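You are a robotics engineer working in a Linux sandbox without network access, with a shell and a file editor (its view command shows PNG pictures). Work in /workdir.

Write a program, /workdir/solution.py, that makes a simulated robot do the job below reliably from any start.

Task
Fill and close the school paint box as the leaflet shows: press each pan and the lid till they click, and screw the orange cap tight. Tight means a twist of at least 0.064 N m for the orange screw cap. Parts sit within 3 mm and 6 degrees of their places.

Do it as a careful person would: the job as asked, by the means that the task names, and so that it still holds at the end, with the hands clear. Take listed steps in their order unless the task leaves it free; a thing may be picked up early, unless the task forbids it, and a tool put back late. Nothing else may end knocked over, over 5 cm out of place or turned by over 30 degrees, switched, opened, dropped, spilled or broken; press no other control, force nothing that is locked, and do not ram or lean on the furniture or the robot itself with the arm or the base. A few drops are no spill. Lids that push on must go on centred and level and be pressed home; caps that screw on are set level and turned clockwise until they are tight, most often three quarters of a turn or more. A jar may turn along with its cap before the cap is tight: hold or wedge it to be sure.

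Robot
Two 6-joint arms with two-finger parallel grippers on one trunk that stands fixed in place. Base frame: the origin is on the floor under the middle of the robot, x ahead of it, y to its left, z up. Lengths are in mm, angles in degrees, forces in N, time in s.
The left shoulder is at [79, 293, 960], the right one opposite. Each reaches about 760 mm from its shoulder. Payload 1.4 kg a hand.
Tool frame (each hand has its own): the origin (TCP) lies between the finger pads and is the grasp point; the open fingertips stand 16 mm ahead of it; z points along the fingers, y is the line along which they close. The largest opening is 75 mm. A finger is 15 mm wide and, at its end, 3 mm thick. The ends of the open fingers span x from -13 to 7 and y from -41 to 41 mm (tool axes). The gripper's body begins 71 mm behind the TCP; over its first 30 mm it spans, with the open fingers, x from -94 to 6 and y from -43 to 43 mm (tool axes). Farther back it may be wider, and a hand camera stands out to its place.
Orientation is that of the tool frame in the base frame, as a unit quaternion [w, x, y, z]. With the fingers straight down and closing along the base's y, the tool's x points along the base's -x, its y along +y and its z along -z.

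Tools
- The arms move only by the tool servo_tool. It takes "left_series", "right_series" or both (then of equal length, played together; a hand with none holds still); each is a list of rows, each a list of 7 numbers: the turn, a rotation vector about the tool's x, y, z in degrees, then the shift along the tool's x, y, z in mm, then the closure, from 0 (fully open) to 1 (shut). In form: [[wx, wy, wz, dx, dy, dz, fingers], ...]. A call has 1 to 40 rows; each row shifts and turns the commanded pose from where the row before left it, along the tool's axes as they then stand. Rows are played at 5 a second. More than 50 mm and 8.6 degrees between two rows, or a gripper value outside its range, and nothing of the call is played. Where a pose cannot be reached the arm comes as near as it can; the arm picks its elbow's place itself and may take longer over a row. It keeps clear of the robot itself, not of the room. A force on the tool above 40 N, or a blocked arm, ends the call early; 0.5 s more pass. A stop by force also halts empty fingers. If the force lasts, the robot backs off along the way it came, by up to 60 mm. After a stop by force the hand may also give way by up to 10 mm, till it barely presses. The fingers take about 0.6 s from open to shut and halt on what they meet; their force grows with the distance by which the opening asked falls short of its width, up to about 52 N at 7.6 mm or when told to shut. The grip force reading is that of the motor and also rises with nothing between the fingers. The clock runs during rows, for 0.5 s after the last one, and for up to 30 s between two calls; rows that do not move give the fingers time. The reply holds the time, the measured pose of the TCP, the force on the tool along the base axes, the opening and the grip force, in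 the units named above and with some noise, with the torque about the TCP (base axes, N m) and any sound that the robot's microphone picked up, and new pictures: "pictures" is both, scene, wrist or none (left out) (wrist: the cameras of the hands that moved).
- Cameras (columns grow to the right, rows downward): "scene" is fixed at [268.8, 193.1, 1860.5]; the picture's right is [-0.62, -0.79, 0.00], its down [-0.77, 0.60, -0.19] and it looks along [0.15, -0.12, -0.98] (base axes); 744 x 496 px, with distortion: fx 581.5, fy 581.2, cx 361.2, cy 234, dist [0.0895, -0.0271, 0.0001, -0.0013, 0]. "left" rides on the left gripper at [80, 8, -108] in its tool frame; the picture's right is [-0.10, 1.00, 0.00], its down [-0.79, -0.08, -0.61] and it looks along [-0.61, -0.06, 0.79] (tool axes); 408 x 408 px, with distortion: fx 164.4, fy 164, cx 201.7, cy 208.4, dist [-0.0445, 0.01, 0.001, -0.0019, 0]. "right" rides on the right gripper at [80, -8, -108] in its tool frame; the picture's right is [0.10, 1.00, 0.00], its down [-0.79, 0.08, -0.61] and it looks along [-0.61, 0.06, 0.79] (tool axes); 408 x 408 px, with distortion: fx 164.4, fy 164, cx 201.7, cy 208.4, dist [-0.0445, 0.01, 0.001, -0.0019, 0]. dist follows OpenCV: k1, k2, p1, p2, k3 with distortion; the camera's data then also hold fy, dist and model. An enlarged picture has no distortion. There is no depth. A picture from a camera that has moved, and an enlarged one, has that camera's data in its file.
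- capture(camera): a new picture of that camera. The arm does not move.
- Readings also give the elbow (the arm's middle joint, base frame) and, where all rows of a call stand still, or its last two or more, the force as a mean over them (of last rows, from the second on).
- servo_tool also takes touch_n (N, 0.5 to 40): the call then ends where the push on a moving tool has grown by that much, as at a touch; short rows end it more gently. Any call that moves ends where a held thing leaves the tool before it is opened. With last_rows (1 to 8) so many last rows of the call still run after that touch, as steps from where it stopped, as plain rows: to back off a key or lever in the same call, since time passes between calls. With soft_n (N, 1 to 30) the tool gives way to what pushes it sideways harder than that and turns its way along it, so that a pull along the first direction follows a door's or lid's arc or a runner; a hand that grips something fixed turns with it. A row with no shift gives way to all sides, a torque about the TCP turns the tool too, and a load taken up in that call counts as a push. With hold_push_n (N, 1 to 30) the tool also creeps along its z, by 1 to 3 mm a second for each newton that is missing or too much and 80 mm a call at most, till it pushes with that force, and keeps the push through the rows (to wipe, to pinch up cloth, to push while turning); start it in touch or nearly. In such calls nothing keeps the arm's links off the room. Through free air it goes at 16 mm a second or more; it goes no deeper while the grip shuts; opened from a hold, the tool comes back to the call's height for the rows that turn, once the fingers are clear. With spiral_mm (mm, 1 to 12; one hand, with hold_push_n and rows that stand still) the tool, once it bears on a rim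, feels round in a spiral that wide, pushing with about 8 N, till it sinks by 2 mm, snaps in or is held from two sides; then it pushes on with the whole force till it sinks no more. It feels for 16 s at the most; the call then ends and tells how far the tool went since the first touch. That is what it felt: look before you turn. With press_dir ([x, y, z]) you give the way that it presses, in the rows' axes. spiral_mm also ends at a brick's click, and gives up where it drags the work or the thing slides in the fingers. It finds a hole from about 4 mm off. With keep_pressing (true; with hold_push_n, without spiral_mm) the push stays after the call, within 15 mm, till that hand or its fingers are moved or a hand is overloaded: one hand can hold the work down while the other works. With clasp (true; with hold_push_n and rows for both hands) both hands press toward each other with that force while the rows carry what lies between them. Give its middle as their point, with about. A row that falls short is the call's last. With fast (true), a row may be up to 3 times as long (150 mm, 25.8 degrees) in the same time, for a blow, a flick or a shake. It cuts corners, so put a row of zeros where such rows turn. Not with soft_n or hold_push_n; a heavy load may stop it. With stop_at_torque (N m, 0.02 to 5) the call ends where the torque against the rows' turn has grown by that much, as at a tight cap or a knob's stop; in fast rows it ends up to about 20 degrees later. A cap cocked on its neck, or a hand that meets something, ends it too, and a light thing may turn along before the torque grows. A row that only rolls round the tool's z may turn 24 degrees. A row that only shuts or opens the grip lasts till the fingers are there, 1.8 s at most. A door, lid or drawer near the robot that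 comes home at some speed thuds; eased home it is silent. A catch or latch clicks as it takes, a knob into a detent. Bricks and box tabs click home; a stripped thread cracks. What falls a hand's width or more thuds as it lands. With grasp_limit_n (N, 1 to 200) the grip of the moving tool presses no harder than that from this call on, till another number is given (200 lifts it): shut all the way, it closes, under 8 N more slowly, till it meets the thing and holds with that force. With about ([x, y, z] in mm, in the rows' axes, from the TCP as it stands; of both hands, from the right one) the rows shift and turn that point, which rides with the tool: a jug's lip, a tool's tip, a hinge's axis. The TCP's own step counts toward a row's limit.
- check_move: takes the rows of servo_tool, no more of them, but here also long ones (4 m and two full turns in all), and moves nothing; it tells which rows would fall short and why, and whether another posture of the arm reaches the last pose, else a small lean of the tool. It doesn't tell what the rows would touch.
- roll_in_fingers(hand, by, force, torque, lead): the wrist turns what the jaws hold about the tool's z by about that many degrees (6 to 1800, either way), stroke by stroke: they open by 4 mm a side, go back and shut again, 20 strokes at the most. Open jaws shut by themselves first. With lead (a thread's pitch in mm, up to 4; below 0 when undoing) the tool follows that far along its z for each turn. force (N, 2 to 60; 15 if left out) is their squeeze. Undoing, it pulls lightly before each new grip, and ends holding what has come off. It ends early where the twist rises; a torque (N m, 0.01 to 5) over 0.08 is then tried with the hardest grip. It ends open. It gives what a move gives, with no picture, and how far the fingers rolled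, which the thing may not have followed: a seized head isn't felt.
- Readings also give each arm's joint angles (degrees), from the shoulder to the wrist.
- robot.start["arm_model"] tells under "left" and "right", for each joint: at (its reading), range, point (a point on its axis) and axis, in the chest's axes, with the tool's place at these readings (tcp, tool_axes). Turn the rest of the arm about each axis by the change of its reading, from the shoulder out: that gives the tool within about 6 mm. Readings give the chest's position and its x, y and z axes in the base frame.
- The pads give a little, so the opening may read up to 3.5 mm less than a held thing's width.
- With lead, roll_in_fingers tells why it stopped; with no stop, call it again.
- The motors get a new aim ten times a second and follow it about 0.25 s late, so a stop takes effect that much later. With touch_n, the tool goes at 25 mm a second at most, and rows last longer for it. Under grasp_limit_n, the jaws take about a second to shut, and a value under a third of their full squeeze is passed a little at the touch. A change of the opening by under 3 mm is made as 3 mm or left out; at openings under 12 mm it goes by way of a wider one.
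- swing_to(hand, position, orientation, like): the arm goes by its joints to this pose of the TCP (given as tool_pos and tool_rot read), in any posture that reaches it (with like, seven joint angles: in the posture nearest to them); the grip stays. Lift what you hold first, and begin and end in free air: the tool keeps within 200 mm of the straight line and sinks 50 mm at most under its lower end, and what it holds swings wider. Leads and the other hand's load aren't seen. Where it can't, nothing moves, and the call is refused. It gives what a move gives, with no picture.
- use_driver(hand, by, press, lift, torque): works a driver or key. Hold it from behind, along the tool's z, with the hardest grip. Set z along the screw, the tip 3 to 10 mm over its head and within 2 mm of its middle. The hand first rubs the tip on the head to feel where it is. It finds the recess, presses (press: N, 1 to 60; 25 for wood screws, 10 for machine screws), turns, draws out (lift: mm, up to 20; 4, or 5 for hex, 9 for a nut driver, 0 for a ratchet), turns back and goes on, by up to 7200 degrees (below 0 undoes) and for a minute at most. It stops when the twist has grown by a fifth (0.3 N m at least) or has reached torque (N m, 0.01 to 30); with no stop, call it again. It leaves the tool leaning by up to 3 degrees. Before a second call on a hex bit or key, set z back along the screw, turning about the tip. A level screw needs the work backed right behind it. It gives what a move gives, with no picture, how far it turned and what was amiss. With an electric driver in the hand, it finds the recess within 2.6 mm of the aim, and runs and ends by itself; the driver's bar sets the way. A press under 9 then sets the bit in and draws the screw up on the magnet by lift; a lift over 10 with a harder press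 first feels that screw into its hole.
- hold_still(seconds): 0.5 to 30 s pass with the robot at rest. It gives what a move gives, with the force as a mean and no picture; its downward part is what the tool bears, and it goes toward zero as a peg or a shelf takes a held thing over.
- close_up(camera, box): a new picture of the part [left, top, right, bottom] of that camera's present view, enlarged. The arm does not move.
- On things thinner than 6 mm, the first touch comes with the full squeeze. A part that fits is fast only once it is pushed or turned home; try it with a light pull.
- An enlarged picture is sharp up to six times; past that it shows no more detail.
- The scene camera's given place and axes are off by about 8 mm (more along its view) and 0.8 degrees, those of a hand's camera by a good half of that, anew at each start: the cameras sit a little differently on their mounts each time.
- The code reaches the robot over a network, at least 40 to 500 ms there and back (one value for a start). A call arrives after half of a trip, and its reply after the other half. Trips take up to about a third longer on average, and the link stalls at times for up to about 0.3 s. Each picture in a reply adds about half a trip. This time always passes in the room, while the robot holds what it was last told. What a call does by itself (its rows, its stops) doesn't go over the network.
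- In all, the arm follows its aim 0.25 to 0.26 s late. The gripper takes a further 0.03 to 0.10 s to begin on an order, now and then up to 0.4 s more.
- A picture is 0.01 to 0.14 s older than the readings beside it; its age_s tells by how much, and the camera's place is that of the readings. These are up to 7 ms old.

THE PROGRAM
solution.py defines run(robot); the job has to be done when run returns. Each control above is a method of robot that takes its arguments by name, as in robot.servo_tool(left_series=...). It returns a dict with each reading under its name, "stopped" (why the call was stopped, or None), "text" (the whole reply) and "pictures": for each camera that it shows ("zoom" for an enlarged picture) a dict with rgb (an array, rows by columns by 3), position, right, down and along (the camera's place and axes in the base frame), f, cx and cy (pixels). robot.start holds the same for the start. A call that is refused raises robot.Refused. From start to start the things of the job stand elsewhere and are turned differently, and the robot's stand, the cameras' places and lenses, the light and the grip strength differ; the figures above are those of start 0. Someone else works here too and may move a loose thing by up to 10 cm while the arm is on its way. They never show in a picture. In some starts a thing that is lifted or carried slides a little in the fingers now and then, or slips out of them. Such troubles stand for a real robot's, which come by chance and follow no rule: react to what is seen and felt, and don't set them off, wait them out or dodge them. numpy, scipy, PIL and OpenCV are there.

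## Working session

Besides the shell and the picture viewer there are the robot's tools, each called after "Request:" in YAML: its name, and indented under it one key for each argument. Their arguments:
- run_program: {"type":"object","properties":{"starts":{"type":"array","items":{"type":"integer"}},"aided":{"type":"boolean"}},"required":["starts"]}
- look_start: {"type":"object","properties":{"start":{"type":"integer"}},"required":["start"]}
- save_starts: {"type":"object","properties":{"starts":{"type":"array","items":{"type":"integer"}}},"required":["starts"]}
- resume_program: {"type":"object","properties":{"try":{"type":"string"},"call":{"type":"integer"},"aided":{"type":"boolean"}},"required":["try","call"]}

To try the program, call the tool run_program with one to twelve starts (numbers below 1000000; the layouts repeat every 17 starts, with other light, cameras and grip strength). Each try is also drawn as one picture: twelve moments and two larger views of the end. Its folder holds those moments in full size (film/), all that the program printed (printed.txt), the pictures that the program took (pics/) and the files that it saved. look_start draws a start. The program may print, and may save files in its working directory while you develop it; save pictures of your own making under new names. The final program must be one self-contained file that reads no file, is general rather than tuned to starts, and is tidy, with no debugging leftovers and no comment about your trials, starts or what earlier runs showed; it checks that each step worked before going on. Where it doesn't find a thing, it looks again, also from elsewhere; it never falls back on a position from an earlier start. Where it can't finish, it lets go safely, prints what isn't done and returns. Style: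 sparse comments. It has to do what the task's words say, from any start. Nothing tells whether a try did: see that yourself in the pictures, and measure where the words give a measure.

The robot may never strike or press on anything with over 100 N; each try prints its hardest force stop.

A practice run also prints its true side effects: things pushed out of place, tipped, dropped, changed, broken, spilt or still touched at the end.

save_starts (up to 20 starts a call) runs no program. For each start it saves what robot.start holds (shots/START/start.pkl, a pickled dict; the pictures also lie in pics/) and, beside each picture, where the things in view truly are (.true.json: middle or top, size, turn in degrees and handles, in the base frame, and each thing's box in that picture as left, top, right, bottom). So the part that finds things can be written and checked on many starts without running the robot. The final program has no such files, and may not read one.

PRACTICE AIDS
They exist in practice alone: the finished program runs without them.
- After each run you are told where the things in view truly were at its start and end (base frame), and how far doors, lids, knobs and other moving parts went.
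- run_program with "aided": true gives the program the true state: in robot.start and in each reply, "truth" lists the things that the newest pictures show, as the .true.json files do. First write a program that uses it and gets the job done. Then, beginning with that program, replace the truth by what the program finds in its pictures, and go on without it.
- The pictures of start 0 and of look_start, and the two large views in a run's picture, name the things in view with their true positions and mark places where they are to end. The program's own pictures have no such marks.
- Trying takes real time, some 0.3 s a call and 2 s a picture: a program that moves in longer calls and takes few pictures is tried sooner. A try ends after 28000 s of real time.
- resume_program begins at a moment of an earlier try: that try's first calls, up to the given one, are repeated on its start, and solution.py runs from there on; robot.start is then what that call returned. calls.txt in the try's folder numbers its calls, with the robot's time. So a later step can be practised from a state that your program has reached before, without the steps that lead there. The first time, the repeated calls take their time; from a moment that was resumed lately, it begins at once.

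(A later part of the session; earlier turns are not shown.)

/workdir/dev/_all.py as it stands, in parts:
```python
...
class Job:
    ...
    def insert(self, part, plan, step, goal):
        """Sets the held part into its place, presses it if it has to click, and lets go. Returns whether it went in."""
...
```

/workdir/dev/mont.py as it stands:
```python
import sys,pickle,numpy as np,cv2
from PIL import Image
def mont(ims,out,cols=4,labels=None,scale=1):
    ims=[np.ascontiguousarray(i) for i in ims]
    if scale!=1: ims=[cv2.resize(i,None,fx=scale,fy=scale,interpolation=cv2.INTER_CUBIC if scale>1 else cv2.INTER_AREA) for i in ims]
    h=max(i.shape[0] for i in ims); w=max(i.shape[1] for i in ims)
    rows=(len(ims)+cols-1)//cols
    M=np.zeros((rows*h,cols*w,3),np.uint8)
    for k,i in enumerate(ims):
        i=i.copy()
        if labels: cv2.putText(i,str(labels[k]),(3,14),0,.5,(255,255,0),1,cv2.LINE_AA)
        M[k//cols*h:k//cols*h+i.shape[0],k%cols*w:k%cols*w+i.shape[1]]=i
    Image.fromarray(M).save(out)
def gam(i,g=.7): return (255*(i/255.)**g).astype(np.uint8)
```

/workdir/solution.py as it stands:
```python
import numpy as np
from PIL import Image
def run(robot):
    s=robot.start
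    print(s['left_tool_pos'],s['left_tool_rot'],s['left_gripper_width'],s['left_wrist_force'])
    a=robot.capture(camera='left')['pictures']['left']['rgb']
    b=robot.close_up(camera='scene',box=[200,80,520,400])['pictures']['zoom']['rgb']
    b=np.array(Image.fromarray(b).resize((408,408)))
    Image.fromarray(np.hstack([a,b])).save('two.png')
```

```bash
cd /workdir && cat src/60_bench.py; cat dev/dbg.py dev/z9.py dev/build.py
```

```text
# ---------------------------------------------------------------- the bench and what is on it

IN_FRONT = (500.0, 40.0, 752.0)  # the middle of the table area in which the box is looked for


class Part:
    """A loose part: where it lies, or which arm holds it and how, and the colours seen of its paint."""

    def __init__(self, shape, place):
        self.shape, self.pose = shape, place
        self.holder, self.width, self.home, self.paints = None, 0.0, False, []
        self.hold, self.first_hold, self.taken_hold, self.views = None, None, None, []

    @property
    def spot(self):
        return self.pose[:3, 3]

    @property
    def shortfall(self):
        """How much narrower than the part the opening of the hand that holds it is."""
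        return self.width * (1 - self.shape.squash) - self.holder.opening

    def cover(self, terrain):
        for hull in self.shape.hulls:
            terrain.add(apply(self.pose, hull))

    def unlikeness(self, other):
        return norm(np.median(self.paints, 0) - np.median(other.paints, 0)) if self.paints and other.paints else 0.3

    def note_paint(self, view, place):
        paint = paint_seen(view, place) if self.shape is PAN else None
        if paint is not None:
            self.paints.append(paint)


class Bench:
    """Both arms, and what is known of the things in front of them."""

    def __init__(self, robot):
        self.robot, self.parts = robot, []
        self.arms = [Arm(robot, hand, pose(None, IN_FRONT)) for hand in HANDS]
        self.fixed = furniture(pose(None, IN_FRONT))
        self.surveyed = False

    def terrain(self, without=None):
        terrain = self.fixed.copy()
        for part in self.parts:
            if part is not without and part.holder is None:
                part.cover(terrain)
        return terrain

    def airspace(self):
        """The terrain with room to spare, raised everywhere while the place of some part is unknown."""
        terrain = self.terrain().widened(10)
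        return Terrain(np.maximum(terrain.height, 30 if self.surveyed else 60)) if self.missing() else terrain

    def held(self):
        return next((part for part in self.parts if part.holder), None)

    def clicks(self):
        return sum(arm.clicks for arm in self.arms)

    def missing(self):
        have = collections.Counter(part.shape for part in self.parts)
        return list((collections.Counter(step.shape for step in STEPS) - have).elements())

    def park(self, arm):
        side = SIDE[arm.hand]
        if not arm.parked:
            arm.travel(inv(arm.cal.box) @ pose(facing(side * 50, 10), (245, side * 520, 930)), self.airspace(), opening=OPEN)
        arm.parked = True

    def use(self, arm):
        for other in self.arms:
            if other is not arm:
                self.park(other)
        arm.parked = False
        return arm

    def nearest_arm(self, point):
        return self.arms[int(apply(self.arms[0].cal.box, [point])[0, 1] < 0)]

    def go_and_see(self, arm, point, distance, earlier=()):
        """Takes the arm to where it sees the point, steeply and unlike the earlier lines of sight."""
        terrain, options = self.airspace(), []
        for scale, slant in itertools.product((1, 1.3, 1.7), (20, 5)):
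            tools, sight, cost = arm.vantages(point, scale * distance, terrain, slant)
            cost += 3 * (1 + sight[:, 2]) + 1.2 * (scale - 1) + (slant < 20) * 0.1
            for before in earlier:
                cost += 2 * np.exp(-(norm(sight - before) / 0.4) ** 2)
            options += zip(cost, tools, sight)
        if not options:
            raise Failure("there is no place to look from")
        _, tool, sight = min(options, key=lambda option: option[0])
        with contextlib.suppress(Setback):
            self.use(arm).travel(tool, terrain, opening=OPEN)
        return sight

    def landmarks(self, view):
        """The edges of the box and of the pans that have clicked into it, as far as no part hides them."""
        pans = [part for part in self.parts if part.home and part.shape is PAN]
        frames = BOX_EDGES
        for pan in pans:
            frames = frames[(abs(frames.points - pan.spot)[:, :2] > np.divide(PAN_SLOT, 2) + 0.5).any(1)]
        cakes = [PAN.edges(view, pan.pose).placed(pan.pose) for pan in pans]
        edges = Edges.join([frames] + [cake[cake.points[:, 2] > 17.5][::2] for cake in cakes])
        for part in self.parts:
            place = view.tool @ part.hold if part.holder is view.arm else part.pose
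            if norm(place[:2, 3]) < 220:
                edges = edges[~part.shape.hides(place, view.eye, edges.points + 0.7 * unit(view.eye - edges.points))]
        return edges

    def sight_box(self, arm, middle=None, radius=0.0, learn=True):
        """A picture of the box, with the camera's pose corrected by it if view.sure.

        A picture of just a part of it also pins the arm's calibration there.
        """
        view = arm.look(corners((-62, -110, 10), (62, 110, 10)), 5) if middle is None else arm.look(middle, radius)
        view.sure = arm.find_box(view, self.landmarks(view), learn)
        if view.sure and middle is not None:
            arm.cal.pin(view.q, view.cam)
        return view

    def landmarks_seen(self, view):
        """Those landmarks that show in a view, and those that should but do not."""
        edges, _, _, strength = find_steps(view, self.landmarks(view), 0.7)
        return edges[strength > 3.5 * view.grain], edges[strength <= 3.5 * view.grain]

    def covered_spots(self, view):
        """Points in the box where something unknown hides the landmarks, each with a score."""
        lost = self.landmarks_seen(view)[1].points
        near = norm(lost[:, None] - lost) < 18
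        return [(some.sum() / 30, view.on_plane(view.pixels(lost[some].mean(0))[0], 20)) for some in near]

    def locate_box(self):
        earlier = []
        for arm, shift in zip(self.arms * 3, (0, 0, 150, -150, 300, -300)):
            earlier.append(self.go_and_see(arm, shift * Y, 380, earlier))
            wide = arm.look(shift * Y, 260)
            for guess in box_guesses(wide, 200 + abs(shift), 3.0):
                close = arm.look(apply(guess, corners((-62, -110, 10), (62, 110, 10))), 25)
                fit = Fit(lambda *_: BOX_EDGES, [close], guess, sigmas(15, 4), (10, 8, 6, 4, 2, 1, 1))
                if fit.share > 0.75 and fit.support > 100:
                    box = pose(None, IN_FRONT + fit.pose[:3, 3] * (1, 1, 0))
                    for each in self.arms:
                        each.cal.box = box
                    self.fixed = furniture(box)
                    return
        raise Failure("the box was not found")

    def start_up(self):
        for arm in self.arms:
            self.park(arm)
            arm.find_fingers()
        self.locate_box()
        for arm in self.arms:
            earlier = []
            for distance in (260, 200, 380, 200, 260):
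                earlier.append(self.go_and_see(arm, 0 * X, distance, earlier))
                self.sight_box(arm)
            if len(arm.cal.sightings) < 3:
                raise Failure(f"the {arm.hand} camera does not make out the box")

    def views_of(self, point, distance, radius, count=2):
        """Pictures of a point from several sides. In the box, its landmarks are masked out."""
        arm, earlier, views = self.nearest_arm(point), [], []
        for _ in range(count):
            earlier.append(self.go_and_see(arm, point, distance, earlier))
            pinned = over_box(point) and self.sight_box(arm, point, 110).sure
            views.append(arm.look(point, radius))
            if pinned:
                marks = self.landmarks_seen(views[-1])[0]
                for spot, along in zip(marks.points, marks.along):
                    views[-1].block([spot - 2 * along, spot + 2 * along], 0.2)
        return views

    def add(self, shape, views, fit):
        """Takes a part into the list, unless it is there already."""
        if any(norm(part.spot - fit.pose[:3, 3]) < 12 for part in self.parts):
            return
        part = Part(shape, fit.pose)
        for k, view in enumerate(views):
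            part.note_paint(view, fit.seen_by(view, k))
        if shape not in self.missing():
            twins = [other for other in self.parts if other.shape is shape and not other.home]
            if not twins:
                return
            self.parts.remove(min(twins, key=part.unlikeness))
        self.parts.append(part)

    def inspect(self, point):
        views = self.views_of(point, 210, 42)
        found = identify(views, point)
        if found:
            self.add(found[0], views, found[1])

    def explained(self, point):
        """Whether a known part accounts for edges around this point."""
        return any((abs(apply(inv(part.pose), [point])[0]) < part.shape.half + 9 * (not part.home)).all() for part in self.parts)

    def scan(self, points, least=0.35, earlier=()):
        """Looks at the table around these points, and inspects what it finds there until no part is missing."""
        tiles, spots = [], []
        for point in points:
            arm = self.nearest_arm(point)
            self.go_and_see(arm, point, 300, earlier)
            view = self.sight_box(arm) if norm(point) < 300 else None
            if view and view.sure and norm(point) < 120 and self.surveyed:
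                spots += self.covered_spots(view)
            tiles.append((arm.look(point, 125), point))
        for view, _ in tiles:
            view.cam = view.arm.cal.camera(view.q)
        for shape in STREAKS:
            streaks = [streak(view, point, 150, *STREAKS[shape][:2]) for view, point in tiles if shape in self.missing()]
            for length, place in sorted(streaks, key=lambda found: -found[0])[:3]:
                if length and shape in self.missing():
                    radius = norm(shape.half) + 15
                    views = self.views_of(place[:3, 3], 2 * radius, radius)
                    fit = fit_long(shape, views, place[:3, 3])
                    if fit and fit.share > 0.55:
                        self.add(shape, views, fit)
        spots += [(score * (0.6 if point[0] < -232 else 1), point) for view, middle in tiles
                  for score, point in enclosed_spots(view, middle, 150) if -260 < point[0] < 165 and not over_box(point, 12)]
        queue = []
        for score, point in sorted(spots, key=lambda spot: -spot[0]):
            if score > least and not self.explained(point) and all(norm(point - other) > 24 for other in queue):
                queue.append(point)
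        count = len(self.missing())
        for point in sorted(queue[:count], key=lambda p: p[1]) + queue[count:count + 8]:
            if any(shape in SKETCHES for shape in self.missing()) and not self.explained(point):
                self.inspect(point)

    def survey(self):
        """Searches the whole table, each time from other places, until all parts are found."""
        for shift, least, earlier in ((0, 0.35, ()), (75, 0.25, [-Z]), (-40, 0.2, [unit(X - Z)])):
            if self.missing():
                rows = [y + shift for y in (380, 230, 80, -80, -230, -380)] + [-455] * (shift > 0)
                self.scan([np.array([x, y, 0.0]) for y in rows for x in (-145, 40)], least, earlier)
        if self.missing():
            raise Failure("not found: " + ", ".join(shape.name for shape in self.missing()))
        self.surveyed = True

    def look_in_box(self, part):
        """Measures the pose of a part that is in the box about where it was thought to be. Returns whether it is."""
        shape, terrain, radius = part.shape, self.terrain(part), norm(part.shape.half) + 18
        views, model = self.views_of(part.spot, max(210, 2 * radius), radius, 3), unhidden(shape, terrain)
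        fit = seat_fit(shape, terrain, views, part.pose)
        if fit.share < 0.8:
            starts = [track(shape, view, part.pose, sigmas(3, 5), axis, model).pose for view in views for axis in (X, Y, Z)]
            fit = max((Fit(model, views, start, sigmas(4, 8), (4, 3, 2, 1, 0.7), slack=0.3) for start in [part.pose] + starts),
                      key=lambda each: each.merit)
        found = fit.share > (0.4 if shape is LID else 0.6)
        part.pose = fit.pose if found else part.pose
        return found

    def look_again(self, part):
        """Finds a part anew that is not, or may not be, as it was last seen."""
        point = part.spot * (1, 1, 0) + (18 if over_box(part.spot) else 6) * Z
        if over_box(point) and part in self.parts and self.look_in_box(part):
            return
        self.parts = [other for other in self.parts if other is not part]
        if part.shape in SKETCHES:
            self.inspect(point)
        for offsets in ([0 * X], [90 * Y, -90 * Y]):
            if self.missing():
                self.scan([point * (1, 1, 0) + offset for offset in offsets])
        self.survey()

    def part_for(self, step):
        """The part that a step asks for. Pans are told apart by matching all their colours at once."""
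        parts = [part for part in self.parts if part.shape is step.shape and not part.home]
        if step.shape is not PAN:
            return parts[0]
        names = list(PAINTS)[-len(parts):]
        costs = [[norm(np.median(part.paints, 0) - PAINTS[name]) ** 2 if part.paints else 0 for part in parts] for name in names]
        return parts[linear_sum_assignment(costs)[1][0]]
import pickle,time,inspect as _insp,traceback
np.set_printoptions(precision=1,suppress=True,linewidth=200)
LOG=[]; OUT=open('trace.txt','w',buffering=1); JOB=[None]; CALLS=[0]; BRIEF=[]
def dg(s): return np.r_[s[:3],s[3:]/DEG]
def now(): return max(a.reply['time'] for a in JOB[0].bench.arms) if JOB[0] else 0
def P(*a): print(f'[{now():.0f}|{len(LOG)-1}]',*a,file=OUT)
def B(*a): P('**',*a); BRIEF.append(f'[{now():.0f}] '+' '.join(map(str,a)))
def tl(T): return round(np.arccos(np.clip(-T[2,2],-1,1))/DEG)
def wrap(owner,name,before=None,after=None):
    f=getattr(owner,name) if not isinstance(owner,dict) else owner[name]
    def g(*a,**k):
        if before: before(*a,**k)
        r=f(*a,**k)
        if after: after(r,*a,**k)
        return r
    if isinstance(owner,dict): owner[name]=g
    else: setattr(owner,name,g)
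def callers():
    f=_insp.currentframe(); o=[]
    while f:
        if f.f_code.co_name not in('g','callers','<lambda>','_look','_play','_sb'): o.append(f.f_code.co_name)
        f=f.f_back
    return o
def _v(r,self,pic,cam): self.jpg=cv2.imencode('.jpg',pic['rgb'][...,::-1],[1,95,cv2.IMWRITE_JPEG_SAMPLING_FACTOR,cv2.IMWRITE_JPEG_SAMPLING_FACTOR_444])[1]
wrap(View,'__init__',after=_v)
def _look(v,self,*a,**k):
    v.log=dict(tag='<'.join(callers()[:2]),jpg=v.jpg,bgr=True,f=v.f,centre=v.centre,cam=v.cam,tool=v.tool,opening=v.opening,hand=self.hand,q=v.q,time=self.reply['time'],truth=self.truth); LOG.append(v.log)
wrap(Arm,'look',after=_look)
def _track(f,shape,v,place,*a,**k):
    if 'check_hold' in v.log['tag']: P('   slid?',round(f.share,2),f.count,dg(gap(place,f.pose))); return
    v.log.update(uv=v.pixels(shape.edges(v,f.pose).placed(f.pose).points)[0].astype('f4'),share=f.share,shape=shape.name,start=place,pose=f.pose,fcam=v.cam)
    P('   track',v.log['tag'],round(f.share,2),f.count,dg(gap(place,f.pose)),'open',v.opening)
wrap(globals(),'track',after=_track)
def _ch0(s,part,*a): part.was=part.hold
def _ch(r,s,part,*a):
    v=part.views[-1]; m=unhidden(part.shape,s.bench.terrain(),True); f=Fit(m,[v],part.hold,sigmas(.001,.001),(.7,))
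    v.log.update(uv=v.pixels(m(v,part.hold).placed(part.hold).points)[0].astype('f4'),share=f.share,shape=part.shape.name,start=part.was,pose=part.hold,first=part.first_hold,fcam=v.cam)
    P('   hold',v.log['tag'][11:],round(f.share,2),f.count,len(part.views),dg(gap(part.was,part.hold)),'open',v.opening)
wrap(Job,'check_hold',before=_ch0,after=_ch)
TRUTH={}
def _listen(r,s,reply):
    for t in reply.get('truth') or []: TRUTH[t['name']]=t
    s.truth=reply.get('truth')
wrap(Arm,'listen',after=_listen)
def _box(ok,self,v,edges,learn=True):
    v.log.update(uv=v.pixels(edges.points)[0].astype('f4'),share=v.fit.share,ok=ok,learn=learn,fcam=v.cam,info=v.fit.info)
    P('   box',self.hand[0],ok,round(v.fit.share,2),v.fit.count,dg(gap(np.eye(4),v.fit.pose)))
wrap(Arm,'find_box',after=_box)
def _seat(f,shape,terrain,views,place):
    for v in views: v.log.update(uv=v.pixels(unhidden(shape,terrain)(v,f.pose).placed(f.pose).points)[0].astype('f4'),share=f.share,shape=shape.name,start=place,pose=f.pose,fcam=v.cam)
    P('   seat',shape.name,len(views),round(f.share,2),f.count,dg(gap(place,f.pose)))
wrap(globals(),'seat_fit',after=_seat)
wrap(Bench,'look_in_box',after=lambda r,s,part:P('  in_box',r,part.spot,part.pose[2,:3]*100))
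wrap(Job,'poke',before=lambda s,part,step:B(' poke',step.name))
def _id(r,views,point):
    for k,v in enumerate(views):
        v.log.update(spot=point)
        if r: T=r[1].seen_by(v,k); v.log.update(uv=v.pixels(r[0].edges(v,T).placed(T).points)[0].astype('f4'),share=r[1].share,shape=r[0].name,pose=r[1].pose)
    P('  identify',point,r and (r[0].name,round(r[1].share,2),r[1].pose[:3,3],180-tl(r[1].pose)))
wrap(globals(),'identify',after=_id)
def _note(r,self,reply):
    ex=[l[:110] for l in reply['text'].split('\n') if l and not l.startswith(('time','left_','right_','chest','left joints','right joints'))]
    if JOB[0] and (reply.get('stopped') or any('heard' in e or 'reach' in e for e in ex)): (P if all('snap' in e or 'torque' in e for e in ex) else B)('  !!',self.hand,callers()[2:5],ex)
wrap(Arm,'note',after=_note)
def FM(a): return np.array(a.reply[a.hand+'_wrist_force']),np.array(a.reply[a.hand+'_moment'])*100
wrap(Job,'__init__',after=lambda r,s,robot:JOB.__setitem__(0,s))
STEP=[0]
wrap(Job,'fit_in',before=lambda s,step,*a:(STEP.__setitem__(0,step.name),P('=====',step.name,'cpu',round(time.process_time()))))
wrap(Plan,'first_grasp',after=lambda r,s,place,*a:P('plan',r.arm.hand,'at',place[:3,3],'w',r.width,'tilt',tl(r.place@r.grasp),'cost',round(r.cost,1),'g',r.grasp[:3,3],'askew',round(norm(log(r.hold@r.grasp))/DEG),'margin',round(r.arm.room(r.place@r.grasp)[1])))
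wrap(Job,'take',after=lambda r,s,part,*a:B('replan') if not r else P(' taken',part.holder.opening,'paint',part.paints and (np.median(part.paints,0)*100).round()))
wrap(Job,'bring',before=lambda s,part,place:P(' bring',callers()[0],place[:3,3],'tilt',tl(place@inv(part.hold)),'up',place[2,:3]))
wrap(Job,'insert',after=lambda r,s,part,plan,step,goal:(P if r else B)(' inserted',step.name,r,dg(gap(goal,part.pose))))
def _off(r,s,part,place,*a,**k):
    LOG[-1].update(part=moved(place,-r),hold=part.hold,vtool=LOG[-1].get('fcam',LOG[-1]['cam'])@inv(part.holder.cal.mount()),step=STEP[0]); P('  offset',callers()[1],dg(r),'F',FM(part.holder)[0])
wrap(Job,'offset',after=_off)
wrap(Arm,'press',after=lambda r,a,*x:P('  pressed clicks',a.clicks,*FM(a)))
wrap(Arm,'let_go',before=lambda a,o:P('  let_go',o,*FM(a),'at',a.tool[:3,3],'yaw',round(np.arctan2(-a.tool[0,1],a.tool[1,1])/DEG),'w',a.opening))
wrap(Bench,'look_again',before=lambda s,part:P(' look_again',part.shape.name,part.spot))
wrap(Bench,'scan',before=lambda s,pts,*a:P(' scan',len(pts),[x.name for x in s.missing()]))
wrap(Job,'stroke_for',after=lambda r,s,cap,*a:P(' stroke',r[0].hand,len(r[1]),tl(r[1][0]),r[1][0][:3,3]))
def _sb(self,*a): Exception.__init__(self,*a); B('SETBACK',STEP[0],str(a[0])[:60],*callers()[1:4])
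Setback.__init__=_sb
def save(**kw): pickle.dump(LOG,open('log.pkl','wb'))
_run=run
def run(robot):
    try: _run(robot)
    except Exception: B(traceback.format_exc()[-700:])
    finally:
        save(); print('\n'.join(BRIEF[:8])); print('done',len(JOB[0].done),'cpu',round(time.process_time()),'clicks',sum(a.clicks for a in JOB[0].bench.arms))
def _sv(r,b):
    if not hasattr(b,'dumped'):
        b.dumped=1; pickle.dump(dict(parts=[(p.shape.name,p.pose,p.paints) for p in b.parts],cal=[(a.cal.box,a.cal.seat,a.cal.values) for a in b.arms]),open('parts.pkl','wb'))
wrap(Bench,'survey',after=_sv)
from lib import *
class R:
    Refused=KeyError
    def __init__(s): s.start=load('shots/4/start.pkl')
r=R(); j=Job(r); a=j.bench.arms[0]
def servo(**k):
    rows=np.array(k['left_series']); assert len(rows)<=40 and norm(rows[:,3:6]).max()<50
    for w in rows: r.T=r.T@pose(exp(w[:3]*DEG),w[3:6])
    x,y,z,w=Rotation.from_matrix(r.T[:3,:3]).as_quat(); return dict(r.start,left_tool_pos=r.T[:3,3],left_tool_rot=[w,x,y,z],stopped=None,text='')
r.T=a.read; r.servo_tool=servo; r.swing_to=lambda **k:dict(r.start,stopped=None,text='')
a.travel(pose(facing(0,0),(0,0,50)),j.bench.airspace()); print(a.tool[:3,3]); a.dip(8); a.dip(0,11); print(a.tool[:3,3]); a.cal.pin(a.q,moved(a.cal.camera(a.q),(3,0,0,0,.02,0))); print(a.tool[:3,3],a.cal.joints(a.tool)[0]-a.q)
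a.touch_down(); print(a.tool[:3,3],a.press(0*X,(7,13)),a.room(a.tool)[1])
p=Part(PAN,pose(None,(-100,-200,7.5))); j.bench.parts=[p]; t=time.time(); pl=j.plan_for(p,STEPS[0]); print(time.time()-t,pl.first_grasp(p.pose,True,[(a,a.tool)])[2],is_in_place(p.pose,STEPS[0]),[is_in_place(s.goal,s) for s in STEPS[11:]])
import glob,sys
s=''.join(open(f).read() for f in sorted(glob.glob('/workdir/src/[0-9]*.py')))
for f in sys.argv[1:]: s+='\n\n'+open(f).read()
open('/workdir/solution.py','w').write(s); compile(s,'solution.py','exec'); print(len(s.split('\n')),'lines')
```

```bash
cd /workdir && cat src/70_job.py
```

```text
# ---------------------------------------------------------------- the job

HOVER = 3.0  # how far above the rim of its place a part is lined up
PUSHES = (7, 13, 16, 19, 22, 25)
THREAD = 3.0  # how far the cap sinks as it is screwed down
TAPS = [0.62 * np.sqrt(k) * rot(Z, 2.4 * k) @ X for k in (0, *range(18))]  # where it is aimed on each further try


def widest_opening(tool, width, terrain, gaps):
    """The widest of the openings, each a gap more than the width, at which the fingers meet nothing new."""
    room = [terrain.clearance(apply(tool, hand_points(width + extra))) for extra in (0, *gaps)]
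    fitting = itertools.takewhile(lambda k: room[k + 1] > min(room[0] - 1, 0), range(len(gaps)))
    return min(width + gaps[max(fitting, default=0)], OPEN)


def is_in_place(place, step):
    shape, miss = step.shape, place[:3, 3] - step.goal[:3, 3]
    if shape in (CAP, BRUSH):
        angle = np.arccos(min(place[:3, 2] @ step.goal[:3, 2], 1))
    else:
        angle = angle_between(place[:3, :3], step.goal[:3, :3], shape.turns)
    return norm(miss[:2]) < 3 and -5 < miss[2] < 2.5 and angle < min(6 * DEG, 3 / shape.half.max())


class Job:
    def __init__(self, robot):
        self.bench, self.done, self.clicks = Bench(robot), [], 0

    @property
    def clicked(self):
        return self.bench.clicks() > self.clicks

    def carry_out(self):
        self.bench.start_up()
        self.bench.survey()
        for step in STEPS:
            if step.shape is LID:
                self.review()
            self.fit_in(step)
            self.done.append(step)

    def review(self):
        """Makes sure that the parts which merely lie in their places have stayed there."""
        for step in STEPS:
            if step.shape in (BRUSH, ERASER, DABBER):
                part = next(part for part in self.bench.parts if part.shape is step.shape)
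                arm = self.bench.nearest_arm(part.spot)
                self.bench.go_and_see(arm, part.spot, 230)
                if self.seat_seen(arm, part, step.goal).share < 0.8:
                    part.home = False
                    self.fit_in(step, part)

    def fit_in(self, step, doubted=None):
        """Moves the step's part, one transfer at a time, until it is home."""
        bench, part, failed, poked = self.bench, doubted, [], False
        self.clicks = bench.clicks()
        for _ in range(16):
            try:
                if doubted:
                    self.recover(part, step)
                part, doubted = part if self.clicked and part else bench.held() or bench.part_for(step), None
                if self.clicked and step.shape in CLICKING and not part.holder:
                    part.pose, part.home = step.goal, True
                elif part.holder or poked or not is_in_place(part.pose, step):
                    poked = False
                    self.transfer(part, step, failed)
                elif step.shape in CLICKING:
                    poked = True
                    self.poke(part, step)
                elif step.shape is CAP:
                    self.tighten(part, step)
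                else:
                    part.pose, part.home = step.goal, True
                if part.home:
                    return
            except Setback:
                doubted = part
        raise Failure(f"the {step.name} does not go in")

    def transfer(self, part, step, failed):
        """Takes a part to its goal, or else to a spot on the board from which that is easier."""
        plan = self.plan_for(part, step)
        if not part.holder and not self.take(part, plan, step, failed):
            return
        direct, goal = plan.to_goal(part.holder, part.hold, part.width)
        known = part is self.bench.part_for(step) and (part.shape is not PAN or part.paints)
        if not (known and direct <= min(plan.to_spot(part)[0], 99) and self.insert(part, plan, step, goal)):
            self.put_down(part, plan)

    def plan_for(self, part, step):
        for arm in self.bench.arms:
            arm.cal.unpin()
        return Plan(self.bench.arms, self.bench.terrain(part), part.shape, step.goal)

    def recover(self, part, step):
        """Gets the hands into free air, and finds out where the part is."""
        seated = self.clicked and step.shape in CLICKING
        if part.holder and (seated or part.shortfall > 6):
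            part.pose, part.holder = part.holder.tool @ part.hold, None
        for arm in self.bench.arms:
            if not arm.parked:
                if part.holder is not arm and arm.asked == 0:
                    arm.let_go(min(max(arm.opening + 6, 20), OPEN))
                arm.slide(raised(arm.tool, 35), pace=12, may_stop=True)
        if not part.holder and not seated:
            self.bench.look_again(part)

    def find(self, arm, part, place, first=False):
        """The pose in which the arm's camera sees a part that is expected about a place, at its last known height."""
        ray = place[:3, 3] - arm.cal.camera(arm.q)[:3, 3]
        place, spread = moved(place, ray * (part.spot[2] - place[2, 3]) / ray[2]), sigmas((4, 4, 2), (2, 2, 5))
        model = unhidden(part.shape, self.bench.terrain(part)) if over_box(part.spot) else None
        view = arm.look(apply(place, part.shape.corners), 12 if first else 6)
        fit = track(part.shape, view, place, spread, Z, model)
        if first and fit.share < 0.65:
            view = arm.look(apply(place, part.shape.corners), 30)
            fit = max(fit, track(part.shape, view, place, 1.5 * spread, Z, model, 25), key=lambda each: each.share)
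        stranger = Part(part.shape, fit.pose)
        stranger.note_paint(view, fit.pose)
        if fit.share < (0.35 if part.shape is LID else 0.5) or (norm(gap(place, fit.pose)[:3]) > 10 and part.unlikeness(stranger) > 0.3):
            raise Setback("the part is not where it was")
        part.paints += stranger.paints
        return fit.pose

    def take(self, part, plan, step, failed):
        """Picks a part up. Returns False if, seen from close by, it lies so that another grasp is needed."""
        _, arm, expected, grasp, hold, part.width = plan.first_grasp(part.pose, part.shape is not PAN or bool(part.paints), failed)
        failed.append((arm, expected @ grasp))
        opening = widest_opening(expected @ grasp, part.width, plan.roomy, (7, 10, 14))
        self.bench.use(arm).travel(backed(expected @ grasp, 32), self.bench.airspace(), opening=opening)
        if over_box(part.spot):
            self.bench.sight_box(arm, part.spot, 110)
        place = self.find(arm, part, expected, True)
        if norm(gap(expected, place)[3:]) > 12 * DEG or arm.room(place @ grasp)[1] < -4:
            part.pose = place
            return False
        for height in (12, 0, 0):
            if norm(gap(arm.tool, place @ grasp)[:3]) < 1.2:
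                break
            arm.slide(backed(place @ grasp, height), pace=10 if height else 4)
            arm.settle(1.0)
            place = self.find(arm, part, place)
        arm.grip(0, grasp_limit_n=step.grip)
        part.pose, part.holder, part.views = place, arm, []
        if abs(part.shortfall - 1.5) > 4.5:
            part.holder = None
            arm.let_go(opening)
            raise Setback("the fingers missed the part")
        part.hold = part.first_hold = part.taken_hold = moved(hold, gap(hold, inv(arm.tool) @ place) * (1, 0, 1, 0, 1, 0))
        arm.slide(raised(arm.cal.tool(arm.goal), 30), pace=12)
        self.check_hold(part)
        failed.pop()
        return True

    def check_hold(self, part):
        """Measures how the part sits between the fingers, from all pictures since it last slid.

        The pictures tell little of its distance, so it is taken to slide only as its weight pulls it.
        """
        arm, model = part.holder, unhidden(part.shape, self.bench.terrain(), True)
        if part.shortfall > 6:
            raise Setback("the part has slipped out")
        view = arm.look(apply(arm.tool @ part.hold, part.shape.corners), 7)
        view.cam, view.frame = arm.cal.mount(), view.tool
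        across = np.r_[np.cross(Y, unit(part.hold[:3, 3] - view.eye)), 0, 0, 0]
        spread = np.diag(sigmas(0.4, (0.7, 2.5, 0.7)) ** 2) + np.outer(across, across)
        steady = Fit(model, [view], part.hold, spread, (1.5, 1, 0.7))
        if steady.share < 0.8:
            up = np.r_[view.tool[2, :3] * (1, 0, 1), 0, 0, 0]
            loose = spread + 16 * np.outer(up, up) + np.diag(sigmas(0, (0, 8, 0)) ** 2)
            slid = track(part.shape, view, part.hold, loose, Y, model)
            if slid.share > 0.6 and slid.merit > steady.merit + 0.2 * steady.count and gap(part.taken_hold, slid.pose) @ up < 3:
                part.hold, part.first_hold, part.views = slid.pose, slid.pose, []
        part.views = part.views[-3:] + [view]
        part.hold = Fit(model, part.views, part.hold, spread, (1.5, 1, 0.7), part.first_hold).pose

    def bring(self, part, place):
        carried = apply(part.hold, part.shape.rim)
        part.holder.travel(place @ inv(part.hold), self.bench.airspace(), carried, above=20)
        self.check_hold(part)

    def release(self, part, terrain, gaps):
        """Lets go and rises in stages, opening wider as the room allows, so that nothing is lifted along."""
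        arm = part.holder
        part.pose, part.holder = arm.tool @ part.hold, None
        arm.let_go(widest_opening(arm.tool, part.width, terrain, gaps))
        for height in (5, 7, 20):
            wedged = arm.opening > arm.asked + 1.5
            wider = widest_opening(arm.tool, part.width, terrain, (*gaps, 20))
            arm.rise(height, opening=max(wider, arm.opening + 4 if wedged else arm.asked))

    def put_down(self, part, plan):
        arm = part.holder
        arm.cal.unpin()
        place = plan.to_spot(part)[1]
        self.bring(part, raised(place, 24))
        arm.slide(raised(place, 3) @ inv(part.hold), pace=6)
        arm.touch_down()
        self.release(part, plan.roomy, (7, 10, 16))
        part.pose = raised(part.pose, place[2, 3] - part.spot[2])
        if np.sort(abs(part.pose[2, :3]))[1] > 0.12:
            self.bench.look_again(part)

    def offset(self, part, place):
        """The step from where the held part is seen to be to the given pose."""
        self.check_hold(part)
        view = self.bench.sight_box(part.holder, place[:3, 3], max(75, norm(part.shape.half)), False)
        miss = gap(view.tool @ part.hold, place)
        if norm(miss[:3]) > 25:
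            raise Setback("the part is far off its place")
        return miss

    def insert(self, part, plan, step, goal):
        """Sets the held part into its place, presses it if it has to click, and lets go. Returns whether it went in."""
        arm, aims = part.holder, iter(TAPS)
        self.bring(part, raised(goal, 28))
        if not any(self.bench.sight_box(arm, goal[:3, 3], radius).sure for radius in (110, 170)):
            return False
        for _ in range(3):
            if not np.isfinite(plan.to_goal(arm, part.hold, part.width)[0]):
                break
            self.line_up(part, raised(goal, step.depth + HOVER))
            if self.feel_in(part, goal, step.depth, itertools.islice(aims, 6)):
                if part.shape in CLICKING and not self.clicked:
                    arm.press(goal[:3, 3], PUSHES[:-1])
                self.release(part, plan.terrain, (3.5, 5, 7, 10))
                part.pose = goal
                if part.shape not in CLICKING and self.seat_seen(arm, part, goal).share < 0.85:
                    raise Setback("the part may not be in its place")
                return True
            arm.slide(raised(arm.tool, step.depth + 12), pace=6)
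            self.check_hold(part)
        return False

    def line_up(self, part, place):
        arm = part.holder
        arm.slide(raised(place, 10) @ inv(part.hold), raised(place, -2) @ inv(part.hold), pace=2.5)
        for _ in range(4):
            miss = self.offset(part, place)
            if abs(miss[:2]).max() < 0.6 and abs(miss[2]) < 2 and abs(miss[3:]).max() * norm(part.shape.half) < 0.8:
                break
            arm.nudge(0.8 * carry_over(place[:3, 3], arm.tool[:3, 3]) @ miss)
            arm.dip(8)

    def feel_in(self, part, goal, depth, aims):
        """Sets the part down lightly, again and again and aiming anew each time, until it sinks past the rim."""
        arm, floor = part.holder, -0.55 * depth
        arm.dip(0, HOVER + depth + 3)
        for aim in (*aims, None):
            miss = self.offset(part, goal)
            if self.clicked or (miss[2] > floor and norm(miss[:2]) < 3):
                return True
            if aim is None or norm(miss[:2]) > 8:
                return False
            floor = min(floor, max(miss[2], -depth - 2) + 0.6 * depth)
            # The part rests on the rim, so its height shows how far off its distance from the camera is.
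            sight = unit(goal[:3, 3] - arm.cal.camera(arm.q)[:3, 3])
            miss[:3] += aim - sight * np.clip(miss[2] + depth, -1.5, 1.5) * sight[2] / (sight[2] ** 2 + 0.4)
            arm.nudge(0.8 * carry_over(goal[:3, 3], arm.tool[:3, 3]) @ (miss * (1, 1, 0, 0, 0, 1)))
            arm.dip(depth + 10)

    def seat_seen(self, arm, part, place):
        """The fit of a part to a place in the box, as the arm's camera sees it from where it is."""
        self.bench.sight_box(arm, place[:3, 3], max(75, norm(part.shape.half)), False)
        return seat_fit(part.shape, self.bench.terrain(part), [arm.look(apply(place, part.shape.corners), 8)], place)

    def poke(self, part, step):
        """Presses a part that lies in its place home, with the shut fingertips."""
        arms, terrain = self.bench.arms, self.bench.terrain().widened(3)
        top = np.r_[step.goal[:2, 3], terrain.at(part.spot)]
        turns = facing(YAWS[:, None], TILTS[TILTS >= 0]).reshape(-1, 3, 3)
        tools = pose(turns, top + 6 * Z - turns @ (3, 0, TIP))
        costs = np.array([strain(arm, tools, 0, terrain, (0, 0), 2) + slant(tools) + arm.parked for arm in arms])
        side, k = np.unravel_index(costs.argmin(), costs.shape)
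        if not np.isfinite(costs[side, k]):
            return
        arm = self.bench.use(arms[side])
        arm.travel(raised(tools[k], 15), self.bench.airspace(), opening=0)
        self.bench.sight_box(arm, top, 110)
        arm.slide(tools[k], pace=4)
        arm.settle()
        arm.touch_down()
        arm.press(top, PUSHES)
        arm.slide(raised(arm.tool, 30), pace=10)
        arm.grip(OPEN)
        if not self.clicked:
            raise Setback("the part does not click")

    def stroke_for(self, cap, spot):
        """The arm and the tool poses, in clockwise order, with which the cap can be turned farthest at a time."""
        grasps, terrain, options = grasps_of(CAP), self.bench.terrain(cap).widened(1), []
        angles = -np.arange(48) * TURN_STEP * DEG
        tools = pose(rot(Z, angles), spot)[:, None] @ grasps.tools
        for arm in self.bench.arms:
            costs = strain(arm, tools, grasps.widths, terrain, (0, 9, 12), 2) + grasps.costs
            worst = costs
            for length in range(1, 19):
                worst = np.maximum(worst, np.roll(costs, -length, 0))
                first, grasp = np.unravel_index(worst.argmin(), worst.shape)
                options.append((worst.min() + 16 / length, arm, np.roll(tools[:, grasp], -first, 0)[:length + 1]))
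        cost, arm, stroke = min(options, key=lambda option: option[0])
        if not np.isfinite(cost):
            raise Failure("no hand can turn the cap")
        return arm, pose(None, -spot) @ stroke

    def tighten(self, cap, step):
        """Turns the cap stroke by stroke, with a light push, until it has sunk and twice resists the turn."""
        arm, stroke = self.stroke_for(cap, step.goal[:3, 3] - THREAD * Z)
        opening, halfway, stops = 2 * CAP.half[0] + 9, raised(step.goal, -THREAD / 2), 0
        self.bench.use(arm).travel(raised(step.goal, 25) @ stroke[0], self.bench.airspace(), opening=opening)
        for _ in range(24):
            fit = self.seat_seen(arm, cap, halfway)
            if fit.share < 0.6:
                raise Setback("the cap is not on its neck")
            cap.pose = pose(None, fit.pose[:3, 3])
            if stops > 1 and cap.spot[2] < halfway[2, 3] + 0.3:
                arm.rise(32)
                cap.home = True
                return
            arm.slide(cap.pose @ stroke[0], pace=6)
            arm.settle()
            arm.grip(0, grasp_limit_n=20)
            start, commands = arm.tool, []
            for arm.goal in arm.cal.joints(cap.pose @ stroke)[0]:
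                commands.append(arm.goal + arm.trim + arm.load(-3 * Z, cap.spot))
            arm.play(commands[:1] * 2)
            stop = arm.play(commands[1:] + commands[-1:] * 2, may_stop=True, stop_at_torque=0.16)
            stops = stops + 1 if stop and "torque" in stop else 0
            back = stroke[:max(round(-gap(start, arm.tool)[5] / (TURN_STEP * DEG)), 1)][::-1]
            arm.let_go(opening)
            arm.follow(arm.cal.joints(cap.pose @ back)[0])
        raise Failure("the cap does not get tight")

    def stand_clear(self):
        """Puts down whatever is still held, and takes the arms away."""
        troubles, part = (Failure, Setback, self.bench.robot.Refused), self.bench.held()
        if part:
            with contextlib.suppress(*troubles):
                self.put_down(part, self.plan_for(part, STEPS[len(self.done)]))
        for arm in self.bench.arms:
            if arm.asked == 0:
                with contextlib.suppress(*troubles):
                    arm.touch_down()
                    arm.let_go(min(arm.opening + 8, OPEN))
            with contextlib.suppress(*troubles):
                self.bench.park(arm)


def run(robot):
    job = Job(robot)
    try:
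        job.carry_out()
    except (Failure, Setback, robot.Refused) as reason:
        print(f"Stopped: {reason}. Not done:", ", ".join(step.name for step in STEPS[len(job.done):]))
    job.stand_clear()
```

```bash
cd /workdir && python dev/build.py && sed -i 's/pl.first_grasp(p.pose,True,\[(a,a.tool)\])\[2\]/pl.first_grasp(p.pose,True,[(a,a.tool)]).cost/' dev/z9.py && cat dev/lib.py | head -30 && python dev/z9.py && python -m pyflakes solution.py 2>/dev/null; python dev/build.py dev/dbg.py && cd /tmp && python -c "
import sys; sys.path.insert(0,'/workdir'); import solution; print('ok')"
```

```text
2191 lines
import pickle,glob,sys,time,os
sys.path.insert(0,'/workdir/dev')
from mont import *
exec(compile(''.join(open(f).read() for f in sorted(glob.glob('/workdir/src/[0-9]*.py'))),'/workdir/dev/_all.py','exec'))
open('/workdir/dev/_all.py','w').write(''.join(open(f).read() for f in sorted(glob.glob('/workdir/src/[0-9]*.py'))))
np.set_printoptions(precision=2,suppress=True,linewidth=200)
def rtool(r,h):
    q=r[h+'_tool_rot']; return pose(Rotation.from_quat([*q[1:],q[0]]).as_matrix(),r[h+'_tool_pos'])
def pcam(p):
    return pose(Rotation.from_matrix(np.array([p['right'],p['down'],p['along']]).T).as_matrix(),p['position'])
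def load(p): return pickle.load(open(p,'rb'))
def draw(view,edges,scale=2,col=(255,0,0),im=None,g=.7):
    if im is None:
        im=gam(view.rgb.clip(0,255),g); im[view.clear<.5]=(im[view.clear<.5]*.7+[0,30,0]).astype('u1')
        im=cv2.resize(im,None,fx=scale,fy=scale,interpolation=cv2.INTER_CUBIC)
    if edges is not None:
      pts=edges.points if hasattr(edges,'points') else edges
      for u in view.pixels(pts)[0]:
        if abs(u).max()<5000: cv2.circle(im,tuple((((u+.5)*scale-.5)*16).round().astype(int).tolist()),16,col,-1,cv2.LINE_AA,4)
    return im
def dg(s): return np.r_[s[:3],s[3:]/DEG]
def lview(l,block=True):
    if 'rgb' not in l: l['rgb']=cv2.imdecode(l['jpg'],1)[...,::-1 if l.get('bgr') else 1].copy()
    v=View(dict(rgb=l['rgb'],f=l['f'],cx=l['centre'][0]+.5,cy=l['centre'][1]+.5),l['cam']); v.tool=l['tool']; v.opening=l['opening']; v.raw=l['rgb']
    if block: v.block_fingers(l['tool'],l['opening'])
    return v
[-19.27  10.32  46.44]
[-19.32  10.35  35.43]
[-18.49  10.35  33.85] [ 0.  0. -0.  0.  0.  0.]
[-18.67  10.45   3.82] None -5.139179928077283
0.8733422756195068 5.243429094223316 False [np.True_, np.True_, np.True_, np.True_, np.True_, np.True_, np.True_]
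2286 lines
ok
```

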